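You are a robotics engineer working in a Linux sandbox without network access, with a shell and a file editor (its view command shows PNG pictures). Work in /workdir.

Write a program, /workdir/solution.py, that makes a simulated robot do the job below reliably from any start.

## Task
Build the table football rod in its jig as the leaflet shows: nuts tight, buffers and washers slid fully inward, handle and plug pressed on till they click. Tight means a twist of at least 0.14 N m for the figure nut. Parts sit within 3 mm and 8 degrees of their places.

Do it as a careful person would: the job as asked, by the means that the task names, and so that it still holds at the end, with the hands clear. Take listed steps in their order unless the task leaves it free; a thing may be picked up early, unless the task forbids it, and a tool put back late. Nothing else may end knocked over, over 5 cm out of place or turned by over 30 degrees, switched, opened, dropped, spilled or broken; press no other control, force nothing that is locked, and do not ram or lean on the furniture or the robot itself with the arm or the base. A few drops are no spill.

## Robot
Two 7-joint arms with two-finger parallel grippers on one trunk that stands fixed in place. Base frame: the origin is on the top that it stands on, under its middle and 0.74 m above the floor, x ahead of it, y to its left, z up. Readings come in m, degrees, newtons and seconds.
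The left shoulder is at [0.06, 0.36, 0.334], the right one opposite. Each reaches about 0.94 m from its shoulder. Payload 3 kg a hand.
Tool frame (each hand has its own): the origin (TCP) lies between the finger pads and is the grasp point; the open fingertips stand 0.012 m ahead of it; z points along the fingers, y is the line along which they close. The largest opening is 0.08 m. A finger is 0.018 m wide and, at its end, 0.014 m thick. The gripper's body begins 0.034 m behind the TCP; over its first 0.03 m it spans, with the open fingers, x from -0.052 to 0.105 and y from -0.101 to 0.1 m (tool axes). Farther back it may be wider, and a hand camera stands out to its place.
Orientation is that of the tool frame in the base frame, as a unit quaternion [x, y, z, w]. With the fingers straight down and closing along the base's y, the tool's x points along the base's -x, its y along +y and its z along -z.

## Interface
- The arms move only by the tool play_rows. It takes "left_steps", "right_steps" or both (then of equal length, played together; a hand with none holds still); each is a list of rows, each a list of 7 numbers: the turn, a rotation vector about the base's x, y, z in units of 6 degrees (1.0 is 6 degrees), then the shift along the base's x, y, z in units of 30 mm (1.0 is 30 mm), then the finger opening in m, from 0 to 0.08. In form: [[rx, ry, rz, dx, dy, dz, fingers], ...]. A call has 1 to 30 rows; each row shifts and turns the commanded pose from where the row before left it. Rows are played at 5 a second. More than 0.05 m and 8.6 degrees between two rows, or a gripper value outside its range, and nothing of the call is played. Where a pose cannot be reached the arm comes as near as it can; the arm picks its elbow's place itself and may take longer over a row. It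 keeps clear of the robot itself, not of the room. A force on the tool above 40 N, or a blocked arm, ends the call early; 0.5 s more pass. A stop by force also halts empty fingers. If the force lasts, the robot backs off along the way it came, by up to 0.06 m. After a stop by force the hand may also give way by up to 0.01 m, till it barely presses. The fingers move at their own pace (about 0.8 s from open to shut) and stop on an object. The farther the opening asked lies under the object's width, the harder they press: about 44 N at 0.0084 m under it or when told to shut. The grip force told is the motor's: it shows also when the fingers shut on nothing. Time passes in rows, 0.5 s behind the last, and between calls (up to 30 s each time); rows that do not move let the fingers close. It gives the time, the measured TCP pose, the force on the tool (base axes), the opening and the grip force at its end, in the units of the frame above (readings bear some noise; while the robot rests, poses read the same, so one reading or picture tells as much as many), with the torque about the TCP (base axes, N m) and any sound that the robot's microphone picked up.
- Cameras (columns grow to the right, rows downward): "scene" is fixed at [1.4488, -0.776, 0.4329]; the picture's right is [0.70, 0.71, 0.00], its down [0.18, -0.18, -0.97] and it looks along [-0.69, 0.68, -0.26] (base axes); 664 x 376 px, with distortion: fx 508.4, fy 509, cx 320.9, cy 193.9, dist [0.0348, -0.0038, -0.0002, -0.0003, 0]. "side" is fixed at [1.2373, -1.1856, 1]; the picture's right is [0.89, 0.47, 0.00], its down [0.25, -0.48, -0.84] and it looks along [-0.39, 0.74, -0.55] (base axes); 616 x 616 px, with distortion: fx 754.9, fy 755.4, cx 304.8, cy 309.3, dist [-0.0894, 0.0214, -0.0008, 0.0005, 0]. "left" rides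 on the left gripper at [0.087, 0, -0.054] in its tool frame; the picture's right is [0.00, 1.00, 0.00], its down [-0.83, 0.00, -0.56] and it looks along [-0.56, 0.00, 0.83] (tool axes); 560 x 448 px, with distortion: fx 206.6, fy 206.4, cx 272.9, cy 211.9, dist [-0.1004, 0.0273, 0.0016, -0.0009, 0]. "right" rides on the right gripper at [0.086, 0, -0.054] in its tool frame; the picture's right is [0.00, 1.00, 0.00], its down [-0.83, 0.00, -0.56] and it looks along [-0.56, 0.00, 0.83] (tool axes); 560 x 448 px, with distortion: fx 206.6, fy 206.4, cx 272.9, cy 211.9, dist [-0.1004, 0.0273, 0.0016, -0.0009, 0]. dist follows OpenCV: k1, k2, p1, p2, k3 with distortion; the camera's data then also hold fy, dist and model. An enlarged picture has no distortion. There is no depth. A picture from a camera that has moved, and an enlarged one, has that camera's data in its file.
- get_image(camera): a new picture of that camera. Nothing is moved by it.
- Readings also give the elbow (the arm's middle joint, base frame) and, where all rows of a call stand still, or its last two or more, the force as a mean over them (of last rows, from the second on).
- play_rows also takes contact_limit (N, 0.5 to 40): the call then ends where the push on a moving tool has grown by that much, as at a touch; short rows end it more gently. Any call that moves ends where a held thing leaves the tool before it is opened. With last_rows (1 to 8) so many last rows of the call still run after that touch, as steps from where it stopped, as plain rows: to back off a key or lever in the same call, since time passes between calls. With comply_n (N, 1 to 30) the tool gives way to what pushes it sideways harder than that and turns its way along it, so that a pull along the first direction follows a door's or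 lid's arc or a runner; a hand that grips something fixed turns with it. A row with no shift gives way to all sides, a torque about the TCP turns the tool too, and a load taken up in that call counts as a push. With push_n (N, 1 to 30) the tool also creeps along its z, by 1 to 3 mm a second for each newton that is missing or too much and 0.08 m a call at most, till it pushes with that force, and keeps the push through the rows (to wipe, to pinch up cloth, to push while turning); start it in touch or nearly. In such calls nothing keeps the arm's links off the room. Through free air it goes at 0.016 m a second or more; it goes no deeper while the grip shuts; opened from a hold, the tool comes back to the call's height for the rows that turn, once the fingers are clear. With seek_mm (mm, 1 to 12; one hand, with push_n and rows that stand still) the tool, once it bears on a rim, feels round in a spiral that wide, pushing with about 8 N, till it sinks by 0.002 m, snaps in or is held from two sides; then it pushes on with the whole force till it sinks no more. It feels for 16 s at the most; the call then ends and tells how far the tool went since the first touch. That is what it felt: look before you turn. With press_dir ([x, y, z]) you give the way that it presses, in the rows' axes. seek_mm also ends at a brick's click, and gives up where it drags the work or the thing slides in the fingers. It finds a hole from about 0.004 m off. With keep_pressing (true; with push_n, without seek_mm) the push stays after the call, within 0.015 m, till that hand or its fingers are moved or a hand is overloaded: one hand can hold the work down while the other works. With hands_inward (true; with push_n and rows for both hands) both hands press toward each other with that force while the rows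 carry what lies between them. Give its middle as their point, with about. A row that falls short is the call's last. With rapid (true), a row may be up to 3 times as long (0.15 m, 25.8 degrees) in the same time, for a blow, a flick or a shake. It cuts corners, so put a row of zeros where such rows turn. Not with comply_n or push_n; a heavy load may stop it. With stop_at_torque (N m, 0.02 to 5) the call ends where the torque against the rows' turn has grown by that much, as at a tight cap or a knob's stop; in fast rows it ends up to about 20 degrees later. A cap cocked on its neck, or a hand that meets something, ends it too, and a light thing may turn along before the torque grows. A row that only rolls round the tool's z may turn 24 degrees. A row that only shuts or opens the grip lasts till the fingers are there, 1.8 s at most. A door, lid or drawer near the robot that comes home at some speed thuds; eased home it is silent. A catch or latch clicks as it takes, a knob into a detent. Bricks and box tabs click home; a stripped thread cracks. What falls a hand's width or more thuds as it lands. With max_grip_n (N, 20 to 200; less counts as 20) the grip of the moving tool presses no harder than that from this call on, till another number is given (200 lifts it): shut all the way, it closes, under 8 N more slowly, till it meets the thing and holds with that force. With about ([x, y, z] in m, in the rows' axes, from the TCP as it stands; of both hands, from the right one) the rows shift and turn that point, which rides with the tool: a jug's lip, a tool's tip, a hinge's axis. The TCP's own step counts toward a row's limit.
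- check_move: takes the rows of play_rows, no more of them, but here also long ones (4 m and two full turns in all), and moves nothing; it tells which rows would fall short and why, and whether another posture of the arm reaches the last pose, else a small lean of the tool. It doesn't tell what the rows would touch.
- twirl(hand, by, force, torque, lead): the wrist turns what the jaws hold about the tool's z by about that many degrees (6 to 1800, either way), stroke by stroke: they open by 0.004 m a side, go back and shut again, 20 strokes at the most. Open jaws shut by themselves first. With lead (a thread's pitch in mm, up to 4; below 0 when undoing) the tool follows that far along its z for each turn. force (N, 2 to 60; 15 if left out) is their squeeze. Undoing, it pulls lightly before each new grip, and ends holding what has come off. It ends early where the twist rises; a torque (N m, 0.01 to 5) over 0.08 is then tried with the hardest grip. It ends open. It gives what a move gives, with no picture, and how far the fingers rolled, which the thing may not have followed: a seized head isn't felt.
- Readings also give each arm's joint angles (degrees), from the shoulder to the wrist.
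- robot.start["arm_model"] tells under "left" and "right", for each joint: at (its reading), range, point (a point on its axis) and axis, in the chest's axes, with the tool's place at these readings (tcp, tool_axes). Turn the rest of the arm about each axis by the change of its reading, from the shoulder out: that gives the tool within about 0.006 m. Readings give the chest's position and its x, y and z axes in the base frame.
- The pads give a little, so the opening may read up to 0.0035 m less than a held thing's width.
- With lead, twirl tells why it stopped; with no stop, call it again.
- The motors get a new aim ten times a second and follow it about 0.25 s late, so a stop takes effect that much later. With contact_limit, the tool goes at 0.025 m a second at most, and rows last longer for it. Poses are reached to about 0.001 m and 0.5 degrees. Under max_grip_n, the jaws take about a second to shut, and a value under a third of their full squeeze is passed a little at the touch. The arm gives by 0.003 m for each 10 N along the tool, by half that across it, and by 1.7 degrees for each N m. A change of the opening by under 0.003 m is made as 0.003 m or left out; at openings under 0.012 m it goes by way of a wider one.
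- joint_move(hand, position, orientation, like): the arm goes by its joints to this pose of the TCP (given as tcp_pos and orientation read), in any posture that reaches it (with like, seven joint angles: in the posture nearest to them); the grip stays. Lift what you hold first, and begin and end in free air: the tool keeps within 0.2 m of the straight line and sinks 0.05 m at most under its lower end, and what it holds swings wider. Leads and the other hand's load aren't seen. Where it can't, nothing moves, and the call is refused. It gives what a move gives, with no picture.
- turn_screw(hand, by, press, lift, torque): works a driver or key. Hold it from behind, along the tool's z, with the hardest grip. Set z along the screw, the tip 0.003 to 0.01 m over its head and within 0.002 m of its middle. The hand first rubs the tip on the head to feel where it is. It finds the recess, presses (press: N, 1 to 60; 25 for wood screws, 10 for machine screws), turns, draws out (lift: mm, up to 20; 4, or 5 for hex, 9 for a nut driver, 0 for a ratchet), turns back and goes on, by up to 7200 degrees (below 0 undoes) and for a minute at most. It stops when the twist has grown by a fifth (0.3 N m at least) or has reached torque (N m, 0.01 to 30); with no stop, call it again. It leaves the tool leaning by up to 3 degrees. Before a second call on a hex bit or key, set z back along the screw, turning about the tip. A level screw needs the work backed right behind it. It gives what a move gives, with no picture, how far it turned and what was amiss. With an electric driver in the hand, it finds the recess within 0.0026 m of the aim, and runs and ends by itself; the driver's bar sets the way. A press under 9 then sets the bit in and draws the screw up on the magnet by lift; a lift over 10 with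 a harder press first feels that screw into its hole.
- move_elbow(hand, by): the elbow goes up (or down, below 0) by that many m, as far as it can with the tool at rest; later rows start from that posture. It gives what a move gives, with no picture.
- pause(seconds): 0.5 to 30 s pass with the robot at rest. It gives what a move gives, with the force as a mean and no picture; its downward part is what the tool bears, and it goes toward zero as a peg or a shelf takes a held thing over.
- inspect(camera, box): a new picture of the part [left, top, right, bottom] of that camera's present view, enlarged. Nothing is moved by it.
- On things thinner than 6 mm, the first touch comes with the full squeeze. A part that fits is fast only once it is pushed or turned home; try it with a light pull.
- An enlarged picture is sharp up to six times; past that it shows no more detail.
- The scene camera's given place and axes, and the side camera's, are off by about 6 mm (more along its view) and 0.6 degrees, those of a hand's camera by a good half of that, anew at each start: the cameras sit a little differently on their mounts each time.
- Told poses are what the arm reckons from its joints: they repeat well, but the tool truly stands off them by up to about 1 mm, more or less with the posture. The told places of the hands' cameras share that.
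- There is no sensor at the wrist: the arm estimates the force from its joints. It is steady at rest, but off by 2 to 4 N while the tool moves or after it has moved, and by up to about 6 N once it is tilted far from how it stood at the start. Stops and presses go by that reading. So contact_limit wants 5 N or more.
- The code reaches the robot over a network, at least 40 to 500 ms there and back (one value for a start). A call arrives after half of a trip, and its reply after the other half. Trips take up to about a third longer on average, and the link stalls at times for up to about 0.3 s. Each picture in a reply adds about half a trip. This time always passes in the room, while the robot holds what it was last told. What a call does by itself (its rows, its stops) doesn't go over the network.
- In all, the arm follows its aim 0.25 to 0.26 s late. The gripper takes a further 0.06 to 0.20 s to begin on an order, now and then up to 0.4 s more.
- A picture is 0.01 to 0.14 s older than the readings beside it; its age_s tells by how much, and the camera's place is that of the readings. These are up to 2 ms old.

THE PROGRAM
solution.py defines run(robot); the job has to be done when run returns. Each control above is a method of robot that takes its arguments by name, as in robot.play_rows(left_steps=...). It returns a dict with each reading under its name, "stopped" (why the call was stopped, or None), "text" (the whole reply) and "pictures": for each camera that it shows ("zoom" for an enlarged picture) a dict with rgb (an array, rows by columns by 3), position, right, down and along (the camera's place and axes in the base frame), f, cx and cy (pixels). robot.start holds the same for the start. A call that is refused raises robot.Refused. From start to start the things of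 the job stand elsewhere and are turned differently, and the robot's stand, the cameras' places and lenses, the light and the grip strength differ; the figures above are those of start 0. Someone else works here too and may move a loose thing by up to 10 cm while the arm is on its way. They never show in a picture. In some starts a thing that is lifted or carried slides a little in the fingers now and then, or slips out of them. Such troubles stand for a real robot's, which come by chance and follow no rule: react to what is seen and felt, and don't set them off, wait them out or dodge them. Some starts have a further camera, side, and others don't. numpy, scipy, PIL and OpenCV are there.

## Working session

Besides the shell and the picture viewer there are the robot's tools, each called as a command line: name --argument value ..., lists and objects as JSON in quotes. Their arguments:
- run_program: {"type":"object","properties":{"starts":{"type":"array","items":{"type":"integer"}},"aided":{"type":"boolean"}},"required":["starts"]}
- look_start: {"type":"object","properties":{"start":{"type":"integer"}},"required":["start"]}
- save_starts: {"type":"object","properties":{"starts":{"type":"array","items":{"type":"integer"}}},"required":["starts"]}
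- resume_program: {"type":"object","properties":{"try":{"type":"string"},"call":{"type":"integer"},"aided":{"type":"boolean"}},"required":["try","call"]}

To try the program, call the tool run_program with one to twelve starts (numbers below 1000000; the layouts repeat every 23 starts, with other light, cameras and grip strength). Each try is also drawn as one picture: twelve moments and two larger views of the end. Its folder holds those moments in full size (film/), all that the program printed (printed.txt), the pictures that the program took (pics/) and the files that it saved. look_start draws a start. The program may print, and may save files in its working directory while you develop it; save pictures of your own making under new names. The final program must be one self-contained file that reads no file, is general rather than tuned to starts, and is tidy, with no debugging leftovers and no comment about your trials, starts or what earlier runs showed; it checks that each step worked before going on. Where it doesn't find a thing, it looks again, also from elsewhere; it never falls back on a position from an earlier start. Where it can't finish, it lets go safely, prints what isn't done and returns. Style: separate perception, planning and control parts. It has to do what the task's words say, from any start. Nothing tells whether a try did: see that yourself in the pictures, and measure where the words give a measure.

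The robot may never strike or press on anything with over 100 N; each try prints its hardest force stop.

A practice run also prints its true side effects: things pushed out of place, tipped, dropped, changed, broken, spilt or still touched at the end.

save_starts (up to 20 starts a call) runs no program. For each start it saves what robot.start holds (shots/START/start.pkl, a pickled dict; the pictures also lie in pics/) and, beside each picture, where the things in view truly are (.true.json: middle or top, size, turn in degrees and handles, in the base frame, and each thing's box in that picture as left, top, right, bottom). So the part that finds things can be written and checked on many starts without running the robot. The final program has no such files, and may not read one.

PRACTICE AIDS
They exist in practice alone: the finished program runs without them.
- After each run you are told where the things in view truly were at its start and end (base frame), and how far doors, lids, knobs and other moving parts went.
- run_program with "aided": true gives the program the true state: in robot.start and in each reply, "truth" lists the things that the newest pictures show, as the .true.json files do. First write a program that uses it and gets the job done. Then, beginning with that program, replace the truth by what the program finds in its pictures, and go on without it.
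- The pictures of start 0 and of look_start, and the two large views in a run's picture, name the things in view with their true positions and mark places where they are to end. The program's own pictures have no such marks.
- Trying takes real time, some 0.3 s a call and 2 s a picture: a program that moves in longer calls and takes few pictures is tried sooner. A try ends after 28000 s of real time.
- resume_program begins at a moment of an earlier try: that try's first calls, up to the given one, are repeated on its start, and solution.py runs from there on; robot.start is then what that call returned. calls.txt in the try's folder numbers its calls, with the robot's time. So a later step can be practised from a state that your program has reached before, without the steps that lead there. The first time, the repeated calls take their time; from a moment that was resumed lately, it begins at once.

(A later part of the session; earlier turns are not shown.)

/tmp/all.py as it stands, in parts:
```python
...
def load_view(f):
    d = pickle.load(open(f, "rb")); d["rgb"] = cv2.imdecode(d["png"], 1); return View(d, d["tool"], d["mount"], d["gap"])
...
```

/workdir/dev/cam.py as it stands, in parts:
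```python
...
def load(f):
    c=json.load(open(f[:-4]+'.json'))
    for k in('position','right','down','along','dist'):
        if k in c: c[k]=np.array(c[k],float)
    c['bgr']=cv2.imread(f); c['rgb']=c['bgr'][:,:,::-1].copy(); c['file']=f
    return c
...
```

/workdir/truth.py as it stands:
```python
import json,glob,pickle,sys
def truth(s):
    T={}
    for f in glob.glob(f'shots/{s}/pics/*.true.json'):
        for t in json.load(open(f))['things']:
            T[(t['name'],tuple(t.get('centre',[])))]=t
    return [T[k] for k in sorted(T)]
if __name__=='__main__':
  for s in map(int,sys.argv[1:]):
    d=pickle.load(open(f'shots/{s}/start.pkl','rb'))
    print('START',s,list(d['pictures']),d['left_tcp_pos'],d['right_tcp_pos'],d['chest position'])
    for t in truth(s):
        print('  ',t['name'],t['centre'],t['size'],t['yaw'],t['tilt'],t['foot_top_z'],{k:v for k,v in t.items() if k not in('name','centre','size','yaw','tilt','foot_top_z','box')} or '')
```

```bash
cd /workdir && cat src/e_task.py src/z_debug.py dev/t2.py dev/lib.py dev/hole.py
```

```text
# ============================================================================
# Task
# ============================================================================

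FIXED = (1.5 * MM, 1.5 * MM, 0.3 * MM, 0.1, 0.1, 1)
HELD = (2 * MM, 0.3 * MM, 0.7 * MM, 0.7, 2, 0.7)


class Job:
    def __init__(self, robot):
        readings = dict(robot.start)
        self.robot = robot
        self.right, self.left = self.arms = [Arm(robot, name, readings) for name in ("right", "left")]
        self.bench = None

    # ---- looking ----

    def use(self, arm):
        """Gets the other arm out of this arm's way."""
        other = self.left if arm is self.right else self.right
        rest = tool_down((0.45, 0.52 * other.side, 0.28))
        if length(origin(other.aim) - origin(rest)) > 0.02:
            other.travel(rest, 0.16)
        return arm

    def close_up(self, arm, kind, pose, margin):
        points = apply(pose, kind.points)
        return arm.close_up(np.vstack([points + offset for offset in margin * np.vstack([np.eye(3), -np.eye(3)])]))

    def measure(self, arm, kind, guess, spread, search=5 * MM, axes=np.eye(4)):
        """The pose of a part that is expected near the guess, from a close-up."""
        view = self.close_up(arm, kind, guess, search)
        pose, share = fit_pose([view], kind.shape, guess, spread, search, axes)
        if share < 0.5:
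            raise Trouble(f"the {kind.name} is not where it was expected")
        return pose

    def in_hand(self, arm, kind, held):
        """The pose in the tool frame of the part that the arm holds."""
        return inverse(arm.pose) @ self.measure(arm, kind, arm.pose @ held, HELD, axes=arm.pose)

    def find_jig(self):
        nests = []
        for arm in self.arms:
            self.use(arm).travel(survey_pose(arm, 0.49, 0.17 * arm.side), 0.16)
            seen = Chart(arm.picture(), 0.01).sightings([NEST], 0.7)
            if not seen:
                raise Trouble("the jig was not found")
            nest = max(seen, key=lambda part: arm.side * part.pose[1, 3]).pose
            views = []
            for pose in calibration_poses(arm, nest):
                arm.move(pose)
                views.append(arm.close_up(apply(nest, box((-38, 38), (-32, 32), (-22, 14)))))
            arm.mount, nest, share = calibrate(views, nest)
            nests.append(origin(nest))
        across = nests[1] - nests[0]
        self.bench = Bench(shift(*np.mean(nests, axis=0)) @ turn(z=np.degrees(np.arctan2(-across[0], across[1]))))

    def survey(self, arm, x, y):
        """Looks down on a strip of the bench and renews what is known of it."""
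        bench = self.bench
        arm.opening = WIDE_OPEN
        self.use(arm).travel(survey_pose(arm, x, y), bench.clear_height)
        view = arm.picture()
        covers = [points for part in bench.nests + bench.fitted for points in part.outlines]
        chart = Chart(view, bench.mat, covers, bench.plate.outlines[0])

        def parts_seen(kinds):
            for seen in chart.sightings(kinds):
                if abs(seen.pose[1, 3] - y) < 0.26:
                    part = recognised(self.close_up(arm, seen.kind, seen.pose, 14 * MM), seen, bench.mat)
                    if part:
                        yield part

        if not any(part.kind is ROD for part in bench.fitted):
            for rod in itertools.islice(parts_seen([ROD]), 1):
                bench.loose = [part for part in bench.loose if part.kind is not ROD] + [rod]
            covers += [points for rod in bench.all_of(ROD) for points in rod.outlines]
            chart = Chart(view, bench.mat, covers, bench.plate.outlines[0])
        found = list(parts_seen([FRONT, HANDLE, PLUG, NUT, BUFFER, WASHER]))
        bench.loose = found + [part for part in bench.loose if part.kind is ROD or (
            abs(part.pose[1, 3] - y) > 0.25 and all(length(origin(part.pose) - origin(new.pose)) > 0.015 for new in found))]
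        strip = chart.seen & (np.abs(Chart.CORNER[1] + np.arange(Chart.CELLS[1]) * Chart.CELL - y) < 0.26)
        fringes = grown(np.uint8(chart.colours["red"] + chart.colours["brass"] > 0.3), 2) > 0
        bench.wood[strip] = ((chart.colours["wood"] > 0.5) & ~fringes)[strip]
        bench.on_mat |= chart.on_mat > 0

    # ---- handling ----

    def take(self, arm, part, grip, later=None):
        """Grips a loose part and lifts it off; returns its pose in the tool frame."""
        bench, kind = self.bench, part.kind
        tool, arm.opening = way_in(bench.relief(without=part), arm, grip, part.pose, later)
        self.use(arm).travel(at_height(tool, bench.mat + 55 * MM), bench.clear_height)
        part.pose = self.measure(arm, kind, part.pose, lying_spread(kind), 8 * MM)
        tool = min(grip.tools(part.pose), key=lambda each: length(difference(each, tool)[3:]))
        arm.move(at_height(tool, bench.mat + 48 * MM), pace=NEAR, settle=0)
        if arm.feel(tool, 3 * MM, 8):
            raise Trouble(f"the fingers met something on the way to the {kind.name}")
        arm.set_fingers(grip.width - 10 * MM)
        if not arm.holds(grip.width):
            raise Trouble(f"the fingers missed the {kind.name}")
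        bench.loose.remove(part)
        held = inverse(tool) @ part.pose
        arm.move(raised(tool, 15 * MM), pace=3 * MM, settle=0)
        return held

    def place_back(self, k):
        bench = self.bench
        part = min(bench.all_of(BACK), key=lambda part: part.pose[1, 3])
        arm = self.right
        held = self.take(arm, part, GRIPS[BACK], bench.seat(k))
        arm.travel(camera_over(arm, bench.seat(k) @ inverse(held), origin(bench.seat(k)), bench.clear_height),
                   bench.clear_height, CARRY)
        seat = self.measure(arm, NEST, bench.nests[k].pose, FIXED) @ SEAT_IN_NEST
        held = self.in_hand(arm, BACK, held)
        tool = seat @ inverse(held)
        print("seat", d6(seat, bench.seat(k)), "held", p6(held))
        arm.travel(raised(tool, 12 * MM), tool[2, 3] + 25 * MM, CARRY)
        show(arm)
        arm.feel(raised(tool, -0.7 * MM), 1.5 * MM, 7)
        show(arm); print(d6(arm.pose, tool))
        arm.set_fingers(40 * MM)
        show(arm)
        arm.move(raised(tool, 35 * MM), pace=2 * NEAR)
        pose = self.measure(arm, BACK, seat, (2 * MM, 2 * MM, 2 * MM, 2, 2, 2))
        print("placed", d6(pose, seat))
        bench.fitted.append(Part(BACK, seat))


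# ---- development only ----
import pickle, time, traceback
np.set_printoptions(suppress=True, precision=2, linewidth=200)
DBG = {"n": 0}
def p6(T): return np.r_[origin(T) * 1e3, Rotation.from_matrix(T[:3, :3]).as_euler("xyz", degrees=True)]
def d6(a, b):
    d = difference(a, b); return np.r_[d[:3] * 1e3, d[3:]]
def save_view(v, tag):
    DBG["n"] += 1
    ok, png = cv2.imencode(".png", v.rgb)
    pickle.dump(dict(png=png, f=v.focal[0], fy=v.focal[1], cx=v.middle[0], cy=v.middle[1], dist=v.dist, tool=v.tool, mount=v.mount, gap=v.gap), open(f"v{DBG['n']:03d}_{tag}.pkl", "wb"))
def load_view(f):
    d = pickle.load(open(f, "rb")); d["rgb"] = cv2.imdecode(d["png"], 1); return View(d, d["tool"], d["mount"], d["gap"])
def overlay(v, shape, to_camera):
    im = v.rgb[:, :, ::-1].copy()
    for h in v.hand_outlines(): cv2.polylines(im, [np.round(np.clip(h, -3000, 3000)).astype(np.int32)], True, (255, 200, 0), 1)
    for cue, P, N in outline(v, shape, to_camera):
        q = v.pixels(apply(to_camera, P)); o, ok = find_edges(v.cue(cue), q, N, 3)
        for a, g in zip(q, ok & (abs(o) < 1.5)): cv2.circle(im, tuple(np.round(a * 16).astype(int)), 14, (0, 255, 0) if g else (255, 0, 255), -1, cv2.LINE_AA, 4)
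    return cv2.resize(im, (560, 448))
_align = align
def align(views, shape, place, spread, search, *a):
    x, shares = _align(views, shape, place, spread, search, *a)
    DBG["share"] = shares
    if DBG.get("draw", True):
        T = [overlay(v, shape, place(x, k)) for k, v in enumerate(views)]
        DBG["f"] = DBG.get("f", 0) + 1
        cv2.putText(T[0], f"fit{DBG['f']} " + " ".join(f"{s:.2f}" for s in shares), (4, 30), 0, .6, (0, 255, 255), 2)
        if len(T) > 3:
            T += [T[0] * 0] * (-len(T) % 3); im = np.vstack([np.hstack(T[i:i + 3]) for i in range(0, len(T), 3)])
        else: im = np.hstack(T)
        cv2.imwrite(f"fit{DBG['f']:03d}.jpg", im)
    DBG["x"] = x
    return x, shares
_pic, _close = Arm.picture, Arm.close_up
def _p(self):
    v = _pic(self); save_view(v, self.name + "_full"); return v
def _c(self, *a, **k):
    v = _close(self, *a, **k); save_view(v, self.name + "_zoom"); return v
Arm.picture, Arm.close_up = _p, _c
def show(arm, tag=""):
    r = arm.readings; h = arm.name
    print(tag, h, "t", r["t"], origin(arm.pose) * 1e3, "err", d6(arm.pose, arm.aim), "F", arm.force, "T", r[h + "_ft_torque"], "gap", arm.gap, r[h + "_finger_force"], "stop", r["stopped"], [l for l in r["text"].split("\n") if not l.startswith(("left", "right", "chest", "t:"))])
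import base64, zlib
def checkpoint(job, tag):
    b = job.bench; P = lambda L: [(p.kind.name, p.pose) for p in L]
    st = dict(arms=[(a.aim, a.doubt, a.opening, a.mount, {k: v for k, v in a.lens.items() if k != "rgb"}, a.lens["rgb"].shape) for a in job.arms], readings={k: v for k, v in job.left.readings.items() if k not in ("pictures", "truth", "arm_model")},
              jig=b.jig, loose=P(b.loose), fitted=P(b.fitted), on_mat=b.on_mat, wood=b.wood, n=CALLS["n"], dbg=dict(DBG))
    open(f"ck_{tag}.txt", "w").write(base64.b64encode(zlib.compress(pickle.dumps(st))).decode()); print("CHECKPOINT", tag, "call", CALLS["n"], "t", job.left.readings["t"])
CALLS = {"n": 0}
class Counting:
    def __init__(self, robot): self._r = robot; self.start = robot.start; self.Refused = robot.Refused
    def __getattr__(self, k):
        f = getattr(self._r, k)
        def g(*a, **kw):
            CALLS["n"] += 1; r = f(*a, **kw)
            if k not in ("get_image", "inspect"):
                extra = [l for l in r["text"].split("\n") if l.strip() and not l.startswith(("left_", "right_", "left joints", "right joints", "chest", "t:"))]
                if extra and DBG.get("say", True): print(f"   [{CALLS['n']} {k} t={r.get('t')}]", " | ".join(extra)[:400])
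            return r
        return g
def make_job(robot):
    robot = Counting(robot)
    if "STATE" not in globals(): return Job(robot)
    st = pickle.loads(zlib.decompress(base64.b64decode(STATE))); K = {k.name: k for k in globals().values() if isinstance(k, Kind)}
    robot.start = dict(st["readings"], pictures={n: dict(a[4], rgb=np.zeros(a[5], np.uint8)) for n, a in zip(("right", "left"), st["arms"])})
    job = Job(robot)
    for a, s in zip(job.arms, st["arms"]): a.aim, a.doubt, a.opening, a.mount = s[:4]
    job.bench = b = Bench(st["jig"]); b.loose, b.fitted = ([Part(K[n], p) for n, p in st[k]] for k in ("loose", "fitted")); b.on_mat, b.wood = st["on_mat"], st["wood"]
    CALLS["n"] = st["n"]
    return job
def tell(job):
    print("jig", p6(job.bench.jig)); print("; ".join(f"{p.kind.name[-6:]} {p.pose[0,3]*1e3:.1f},{p.pose[1,3]*1e3:.1f},{heading(p.pose):.0f}" for p in job.bench.loose))

_rec = recognised
def recognised(view, seen, mat):
    DBG["draw"] = False; p = _rec(view, seen, mat); DBG["draw"] = True
    q = p or seen; sh = fit_pose([view], q.kind.shape, q.pose, [1e-4] * 3 + [.01] * 3, 0)[1]
    if p is None or sh < .7: print("  candidate", seen.kind.name, p6(seen.pose)[:2], "->", p and p.kind.name, round(sh, 2), "fit", DBG["f"])
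    return p
def run(robot):
    j=make_job(robot); j.find_jig(); checkpoint(j,'jig')
    j.survey(j.left,.49,.25); j.survey(j.right,.49,-.19); tell(j)
    checkpoint(j,'survey')
    for k in range(3): j.place_back(k)
    checkpoint(j,'backs')
import glob,sys,os
sys.path.insert(0,'/workdir')
_src=''.join(open(f).read() for f in sorted(glob.glob('/workdir/src/[a-y]_*.py')))+open('/workdir/src/z_debug.py').read()
exec(compile(_src,'/tmp/all.py','exec')); open('/tmp/all.py','w').write(_src)
from truth import truth
def start_view(s,name):
    d=pickle.load(open(f'/workdir/shots/{s}/start.pkl','rb'))
    class Rb: start=d
    a=Arm(Rb,name,dict(d)); return View(d['pictures'][name],a.pose,a.mount,a.gap)
from lib import *
ims=[]
L=[('013_start0/v012',-.155),('013_start0/v026',.145)]
for f in sorted(glob.glob('/workdir/runs/016_start2/v0*right_zoom.pkl')):
    v=load_view(f)
    for y in(-.155,-.005,.145):
        q=v.project(np.array([[.361,y,.042]]))[0]
        if (q>60).all() and (q<v.size-60).all() and v.focal[0]>600: L.append(('016_start2/'+os.path.basename(f)[:4],y))
for f,y in L:
    v=load_view(glob.glob(f'/workdir/runs/{f}*')[0]); h=cross_hole(v,shift(.362,y+.002,.035)); skin,cuts,best,sc,st,ac=DBG['hole']
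    print(f,None if h is None else p6(h),round(sc,2))
    im=np.hstack([skin[:,:,::-1],cuts[...,None].repeat(3,2)*255]).astype(np.uint8).copy(); cv2.circle(im,tuple(map(int,best[::-1])),29,(0,255,0),1)
    pl=np.zeros((100,im.shape[1],3),np.uint8); cv2.polylines(pl,[np.c_[np.arange(len(st)),99-st*95].astype(np.int32)],False,(255,255,255))
    for e in(-70,70): cv2.line(pl,(int(170+ac*10+e),0),(int(170+ac*10+e),99),(0,255,0))
    ims.append(np.vstack([im,pl]))
cv2.imwrite('/workdir/m.png',np.hstack(ims))
```

```bash
cd /workdir && cat mont.py truth.py; ls runs/016_start2 | head -30; ls runs/013_start0 | head -60; python3 - <<'E'
import json
d=json.load(open('shots/0/pics/000_scene.true.json')) if __import__('os').path.exists('shots/0/pics/000_scene.true.json') else None
print(type(d)); 
import glob; print(glob.glob('shots/0/*'), glob.glob('shots/0/pics/*'))
print(json.dumps(d)[:2500])
E
```

```text
import cv2,sys,numpy as np
# usage: mont.py out cols scale files...
out,cols,sc=sys.argv[1],int(sys.argv[2]),float(sys.argv[3])
ims=[]
for f in sys.argv[4:]:
    im=cv2.imread(f); im=cv2.resize(im,None,fx=sc,fy=sc,interpolation=cv2.INTER_CUBIC if sc>1 else cv2.INTER_AREA)
    cv2.putText(im,f.split('/')[-1][:-4],(4,14),0,0.45,(0,255,255),1); ims.append(im)
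H=max(i.shape[0] for i in ims);W=max(i.shape[1] for i in ims)
rows=(len(ims)+cols-1)//cols
M=np.zeros((rows*H,cols*W,3),np.uint8)
for k,i in enumerate(ims): M[k//cols*H:k//cols*H+i.shape[0],k%cols*W:k%cols*W+i.shape[1]]=i
cv2.imwrite(out,M)
import json,glob,pickle,sys
def truth(s):
    T={}
    for f in glob.glob(f'shots/{s}/pics/*.true.json'):
        for t in json.load(open(f))['things']:
            T[(t['name'],tuple(t.get('centre',[])))]=t
    return [T[k] for k in sorted(T)]
if __name__=='__main__':
  for s in map(int,sys.argv[1:]):
    d=pickle.load(open(f'shots/{s}/start.pkl','rb'))
    print('START',s,list(d['pictures']),d['left_tcp_pos'],d['right_tcp_pos'],d['chest position'])
    for t in truth(s):
        print('  ',t['name'],t['centre'],t['size'],t['yaw'],t['tilt'],t['foot_top_z'],{k:v for k,v in t.items() if k not in('name','centre','size','yaw','tilt','foot_top_z','box')} or '')
calls.txt
ck_backs.txt
ck_jig.txt
ck_survey.txt
film
film.png
fit001.jpg
fit002.jpg
fit003.jpg
fit004.jpg
fit005.jpg
fit006.jpg
fit007.jpg
fit008.jpg
fit009.jpg
fit010.jpg
fit011.jpg
fit012.jpg
fit013.jpg
fit014.jpg
fit015.jpg
fit016.jpg
fit017.jpg
fit018.jpg
fit019.jpg
fit020.jpg
fit021.jpg
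fit022.jpg
fit023.jpg
fit024.jpg
calls.txt
film
film.png
fit001.jpg
fit002.jpg
fit003.jpg
fit004.jpg
fit005.jpg
fit006.jpg
fit007.jpg
fit008.jpg
fit009.jpg
fit010.jpg
fit011.jpg
fit012.jpg
fit013.jpg
fit014.jpg
fit015.jpg
fit016.jpg
fit017.jpg
fit018.jpg
pics
printed.txt
solution.py
v001_right_full.pkl
v002_right_full.pkl
v003_right_zoom.pkl
v004_right_zoom.pkl
v005_right_zoom.pkl
v006_right_zoom.pkl
v007_right_zoom.pkl
v008_right_zoom.pkl
v009_right_zoom.pkl
v010_right_zoom.pkl
v011_right_full.pkl
v012_right_zoom.pkl
v013_right_full.pkl
v014_right_zoom.pkl
v015_left_full.pkl
v016_left_full.pkl
v017_left_zoom.pkl
v018_left_zoom.pkl
v019_left_zoom.pkl
v020_left_zoom.pkl
v021_left_zoom.pkl
v022_left_zoom.pkl
v023_left_zoom.pkl
v024_left_zoom.pkl
v025_left_full.pkl
v026_left_zoom.pkl
v027_left_full.pkl
v028_left_zoom.pkl
<class 'dict'>
['shots/0/start.pkl', 'shots/0/pics'] ['shots/0/pics/000_scene.png', 'shots/0/pics/000_left.json', 'shots/0/pics/000_left.png', 'shots/0/pics/000_side.true.json', 'shots/0/pics/000_scene.json', 'shots/0/pics/000_scene.true.json', 'shots/0/pics/000_right.true.json', 'shots/0/pics/000_right.png', 'shots/0/pics/000_left.true.json', 'shots/0/pics/000_side.json', 'shots/0/pics/000_right.json', 'shots/0/pics/000_side.png']
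{"time_s": 0.0, "things": [{"name": "figure back", "centre": [0.62, -0.225, 0.028], "size": [0.03, 0.115, 0.038], "yaw": 90.0, "tilt": 0, "foot_top_z": [0.009, 0.047], "box": [210, 250, 249, 277]}, {"name": "figure front", "centre": [0.644, 0.301, 0.016], "size": [0.03, 0.115, 0.014], "yaw": -94.0, "tilt": 0, "foot_top_z": [0.009, 0.023], "box": [376, 210, 412, 222]}, {"name": "figure back", "centre": [0.62, -0.155, 0.028], "size": [0.03, 0.115, 0.038], "yaw": 90.0, "tilt": 0, "foot_top_z": [0.009, 0.047], "box": [237, 242, 276, 267]}, {"name": "figure front", "centre": [0.609, 0.199, 0.016], "size": [0.03, 0.115, 0.014], "yaw": -155.0, "tilt": 0, "foot_top_z": [0.009, 0.023], "box": [350, 214, 370, 230]}, {"name": "figure back", "centre": [0.62, -0.085, 0.028], "size": [0.03, 0.115, 0.038], "yaw": 90.0, "tilt": 0, "foot_top_z": [0.009, 0.047], "box": [261, 234, 301, 258]}, {"name": "figure front", "centre": [0.434, 0.351, 0.016], "size": [0.03, 0.115, 0.014], "yaw": -113.0, "tilt": 0, "foot_top_z": [0.009, 0.023], "box": [339, 192, 360, 205]}, {"name": "football rod", "centre": [0.361, 0.065, 0.035], "size": [0.014, 0.014, 0.63], "yaw": 180.0, "tilt": 90, "foot_top_z": [0.027, 0.043], "box": [155, 183, 340, 234]}, {"name": "rod buffer", "centre": [0.651, -0.315, 0.022], "size": [0.027, 0.027, 0.022], "yaw": 180.0, "tilt": 90, "foot_top_z": [0.008, 0.037], "box": [189, 273, 206, 290]}, {"name": "rod washer", "centre": [0.578, -0.315, 0.022], "size": [0.027, 0.027, 0.004], "yaw": 0.0, "tilt": 90, "foot_top_z": [0.007, 0.037], "box": [174, 264, 183, 277]}, {"name": "rod buffer", "centre": [0.581, 0.445, 0.022], "size": [0.027, 0.027, 0.022], "yaw": 180.0, "tilt": 90, "foot_top_z": [0.008, 0.037], "box": [401, 194, 412, 204]}, {"name": "rod washer", "centre": [0.578, 0.375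, 0.022], "size": [0.027, 0.027, 0.004], "yaw": 0.0, "tilt": 90, "foot_top_z": [0.007, 0.037], "box": [388, 199, 396, 207]}, {"name": "figure nut", "centre": [0.66, 0.01, 0.014], "size": [0.021, 0.021, 0.01], "yaw": 90.0, "tilt": 0, "foot_top_z": [0.009, 0.019], "box": [318, 240, 327, 248]}, {"name": "figure nut", "centre": [0.66, 0.06, 0.014], "size": [0.021, 0.021, 0.01], "yaw": 90.0, "tilt": 0, "foot_top_z": [0.009, 0.019], "box": [333, 236, 341, 242]}, {"name": "figure nut", "centre": [0.66, 0.11, 0.014], "size": [0.021, 0.021, 0.01], "yaw": 90.0, "tilt": 0, "foot_top_z": [0.009, 0.019], "box": [347, 231, 355, 237]}, {"name": "rod handle", "centre": [0.651, 0.43, 0.025], "size": [0.032, 
```

View /workdir/start0/pics/000_side.png

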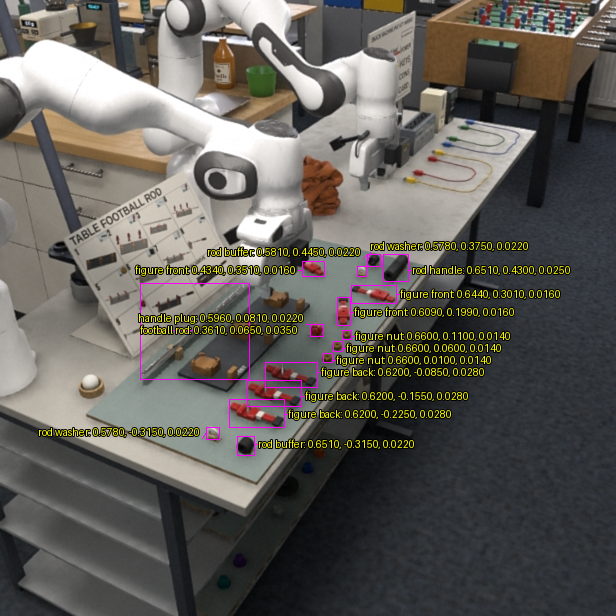

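View /workdir/m.png

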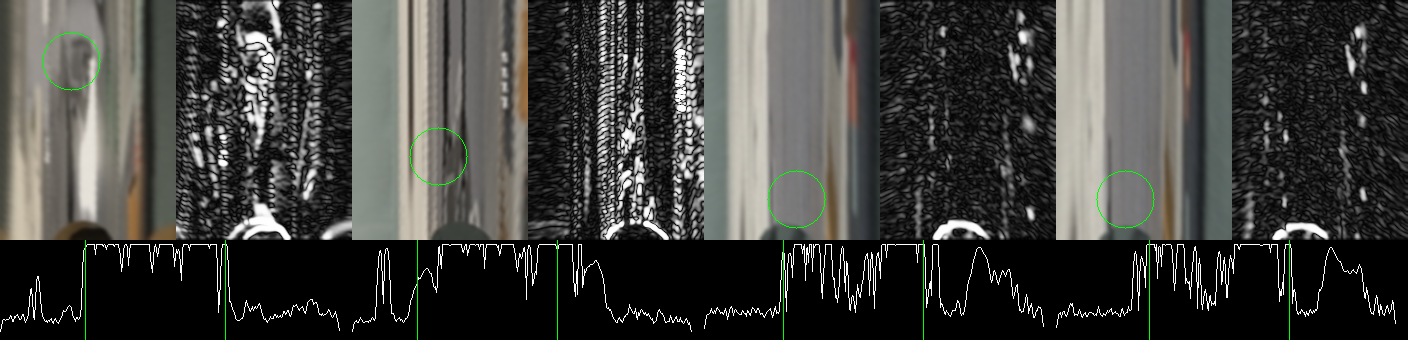

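```bash
cd /workdir/dev && sed -i 's/y+.002,.035/y+.015,.035/' hole.py && python3 hole.py && cd .. && python3 truth.py 0 | grep -i "rod\b\|football"; cat runs/016_start2/calls.txt | head -5; ls start0 start0/pics
```

```text
013_start0/v012 [ 358.28 -139.7    35.78    0.     33.92    0.  ] 0.35
013_start0/v026 None 0.19
016_start2/v034 [360.06  10.5   35.81   0.    18.75   0.  ] 0.43
016_start2/v036 [360.16  10.5   35.78   0.    17.93   0.  ] 0.42
   football rod [0.361, 0.065, 0.035] [0.014, 0.014, 0.63] 180.0 90 [0.027, 0.043] 
   rod buffer [0.581, 0.445, 0.022] [0.027, 0.027, 0.022] 180.0 90 [0.008, 0.037] 
   rod buffer [0.651, -0.315, 0.022] [0.027, 0.027, 0.022] 180.0 90 [0.008, 0.037] 
   rod handle [0.651, 0.43, 0.025] [0.032, 0.032, 0.1] 180.0 90 [0.008, 0.042] 
   rod washer [0.578, -0.315, 0.022] [0.027, 0.027, 0.004] 0.0 90 [0.007, 0.037] 
   rod washer [0.578, 0.375, 0.022] [0.027, 0.027, 0.004] 0.0 90 [0.007, 0.037] 
1 2.7 s play_rows
2 5.0 s play_rows
3 5.4 s get_image
4 9.8 s play_rows
5 10.2 s inspect
start0:
pics

start0/pics:
000_left.json
000_left.png
000_right.json
000_right.png
000_scene.json
000_scene.png
000_side.json
000_side.png
```

View /workdir/m.png

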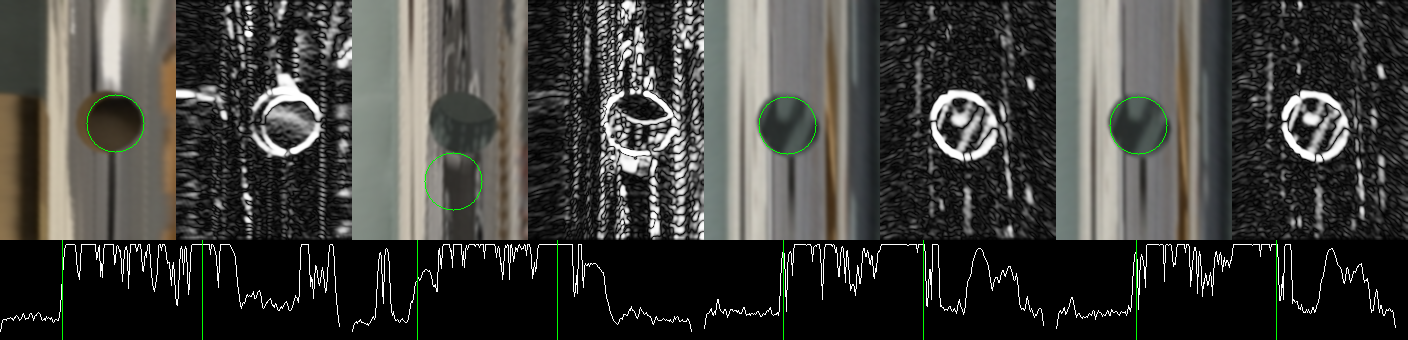

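```bash
cd /workdir/dev && cat lay.py; python3 - <<'E'
import pickle,numpy as np
d=pickle.load(open('lay.pkl','rb'))
print(type(d), len(d)); 
k=d[2] if not isinstance(d,dict) else d[list(d)[2]]
print(k)
E
grep -n "jig\|back\|front" ../runs/016_start2/printed.txt | head -20; ls ../runs/016_start2/*full*
```

```text
from lib import *
import json
ims=[]
def draw(im,P,c,t=1):
    q=hull((P[:,:2]-[.32,.05])*900)[1][:,::-1]; cv2.polylines(im,[np.round(q).astype(np.int32)],True,c,t,cv2.LINE_AA)
LAY={}
for s in range(23):
    im=np.zeros((350,400,3),np.uint8); F=[]
    for t in truth(s):
        if t['name']=='figure front':
            T=shift(*t['centre'][:2],.009)@turn(z=t['yaw']-90)@shift(-.0175); F.append(T)
            for p in FRONT.shape[:5]: draw(im,apply(T,p.points),(0,0,255))
            for sd in(1,-1): draw(im,apply(T,box((7.5,25.5),(sd*19,sd*33),(0,1))),(0,255,0))
    LAY[s]=F
    for B,c in((box((354,368),(-250,380),(0,1)),(200,200,200)),(box((343,379),(270,290),(0,1)),(0,150,200)),(box((400,525),(-190,180),(0,1)),(120,120,120)),(box((448,462),(-250,380),(0,1)),(90,60,0)),(box((635,667),(380,480),(0,1)),(255,0,0)),(box((565,592),(368,382),(0,1)),(255,255,255)),(box((568,595),(434,456),(0,1)),(255,0,0)),(box((582,610),(70,92),(0,1)),(0,0,255)),(box((650,670),(100,120),(0,1)),(0,255,255))): draw(im,B,c)
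    cv2.putText(im,str(s),(5,20),0,.6,(255,255,255)); ims.append(cv2.resize(im,(320,280),interpolation=cv2.INTER_AREA))
    print(s,len(F),end='; ')
pickle.dump(LAY,open('/workdir/dev/lay.pkl','wb'))
ims+=[ims[0]*0]
cv2.imwrite('/workdir/m.png',np.vstack([np.hstack(ims[i:i+6]) for i in range(0,24,6)]))
<class 'dict'> 23
[array([[ 0.190809  ,  0.98162718,  0.        ,  0.38866084],
       [-0.98162718,  0.190809  ,  0.        ,  0.31217848],
       [ 0.        ,  0.        ,  1.        ,  0.009     ],
       [ 0.        ,  0.        ,  0.        ,  1.        ]]), array([[ 0.1391731 ,  0.99026807,  0.        ,  0.51356447],
       [-0.99026807,  0.1391731 ,  0.        ,  0.30532969],
       [ 0.        ,  0.        ,  1.        ,  0.009     ],
       [ 0.        ,  0.        ,  0.        ,  1.        ]]), array([[ 0.65605903, -0.75470958,  0.        ,  0.64551897],
       [ 0.75470958,  0.65605903,  0.        ,  0.27279258],
       [ 0.        ,  0.        ,  1.        ,  0.009     ],
       [ 0.        ,  0.        ,  0.        ,  1.        ]])]
1:CHECKPOINT jig call 38 t 75.5
2:  candidate figure front [595.63  81.41] -> None 0.04 fit 7
8:jig [455.97  -4.75  41.21   0.     0.     0.01]
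9:e back 602.6,-154.3,-0; e back 602.5,-224.5,-0; e back 602.5,-84.1,-0; nut 660.8,61.4,1; nut 660.8,11.3,-0; buffer 651.6,-314.5,0; washer 578.8,-314.5,-0;  front 646.2,272.8,49;  front 514.1,304.8,-82;  front 389.1,311.9,-79; handle 650.9,429.7,-0; plug 595.8,79.6,1; nut 660.1,109.6,-0; buffer 581.3,444.8,-0; washer 578.5,374.8,-0; rod 361.0,346.4,-0
31:CHECKPOINT backs call 109 t 190.1
../runs/016_start2/v001_right_full.pkl
../runs/016_start2/v010_left_full.pkl
../runs/016_start2/v019_left_full.pkl
../runs/016_start2/v033_right_full.pkl
```

```bash
cd /workdir/dev && python3 lay.py; cd ..; python3 - <<'E'
import sys; sys.path.insert(0,'dev')
from lib import *
v=load_view('runs/016_start2/v019_left_full.pkl'); cv2.imwrite('m2.png',cv2.resize(v.rgb[:,:,::-1],None,fx=1.8,fy=1.8,interpolation=cv2.INTER_CUBIC))
E
```

```text
0 0; 1 0; 2 0; 3 0; 4 0; 5 0; 6 0; 7 0; 8 0; 9 0; 10 0; 11 0; 12 0; 13 0; 14 0; 15 0; 16 0; 17 0; 18 0; 19 0; 20 0; 21 0; 22 0; 
```

View /workdir/m.png

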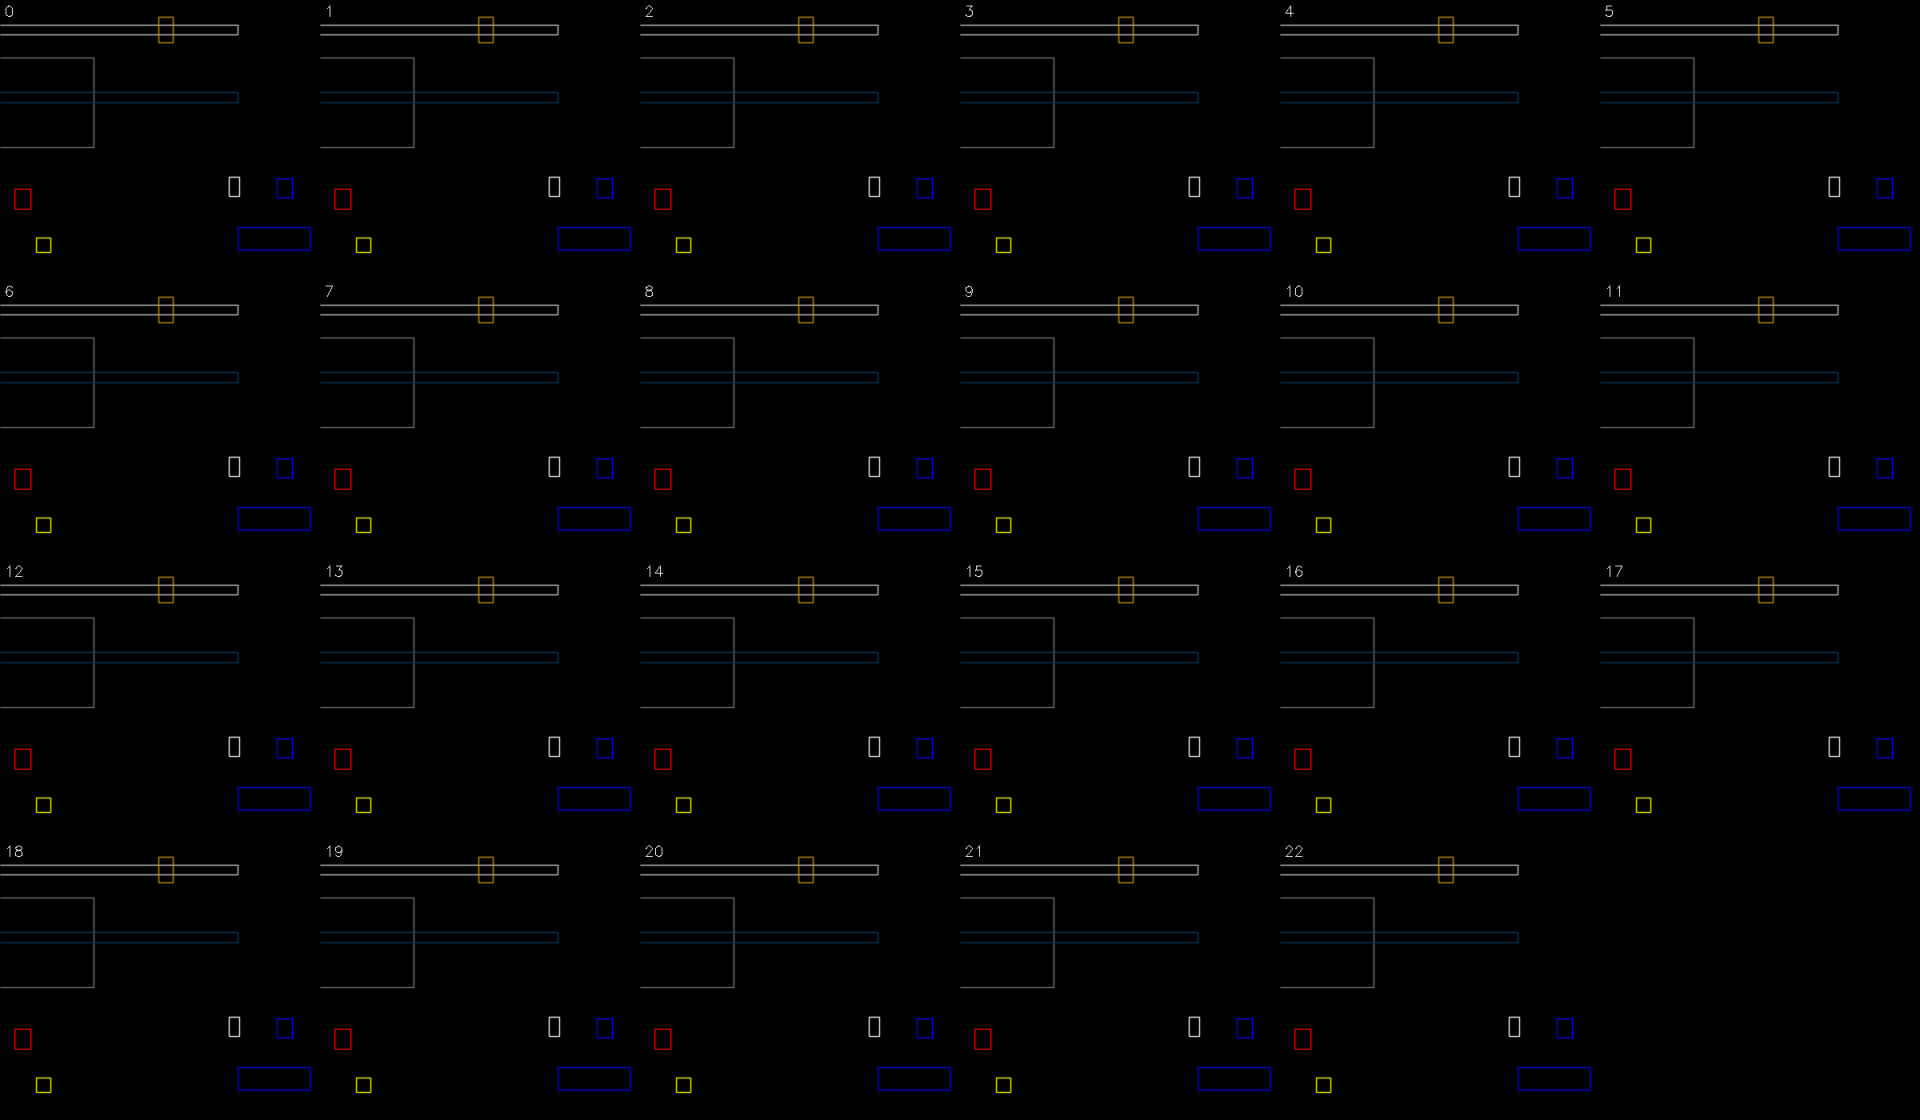

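View /workdir/m2.png

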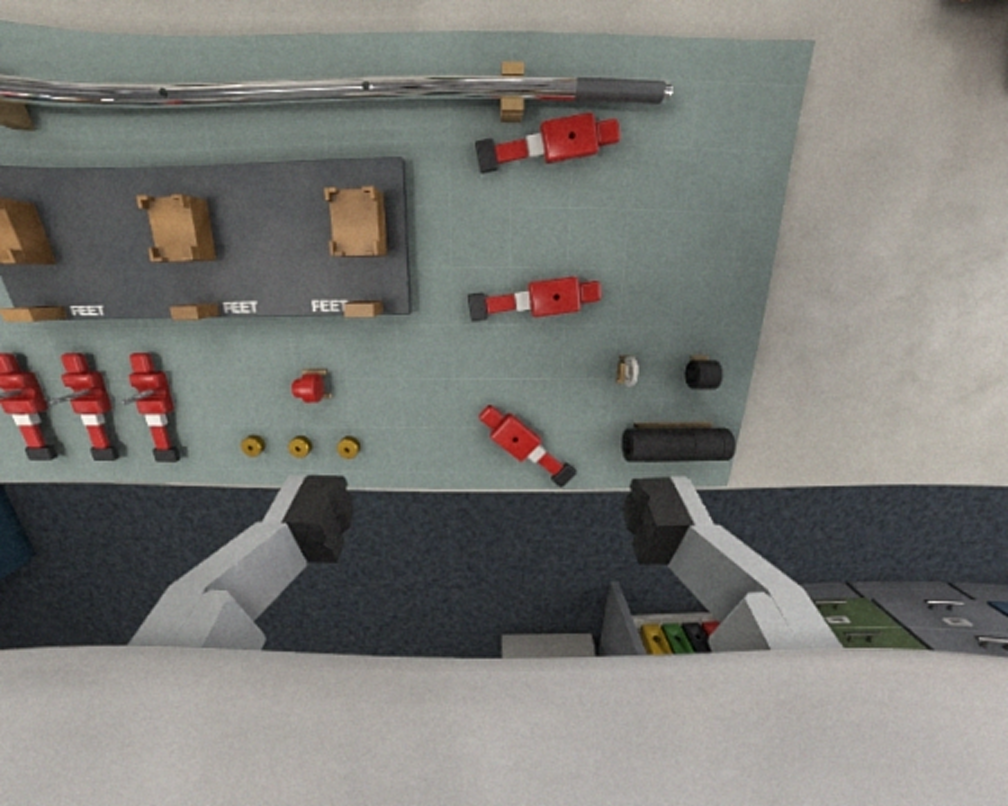

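```bash
cd /workdir && sed -i 's/cv2.resize(im,(320,280)/cv2.resize(im,(256,224)/; s/box((448,462),(-250,380)/box((448,462),(-265,365)/' dev/lay.py && python3 dev/lay.py
```

```text
0 3; 1 3; 2 3; 3 3; 4 3; 5 3; 6 3; 7 3; 8 3; 9 3; 10 3; 11 3; 12 3; 13 3; 14 3; 15 3; 16 3; 17 3; 18 3; 19 3; 20 3; 21 3; 22 3; 
```

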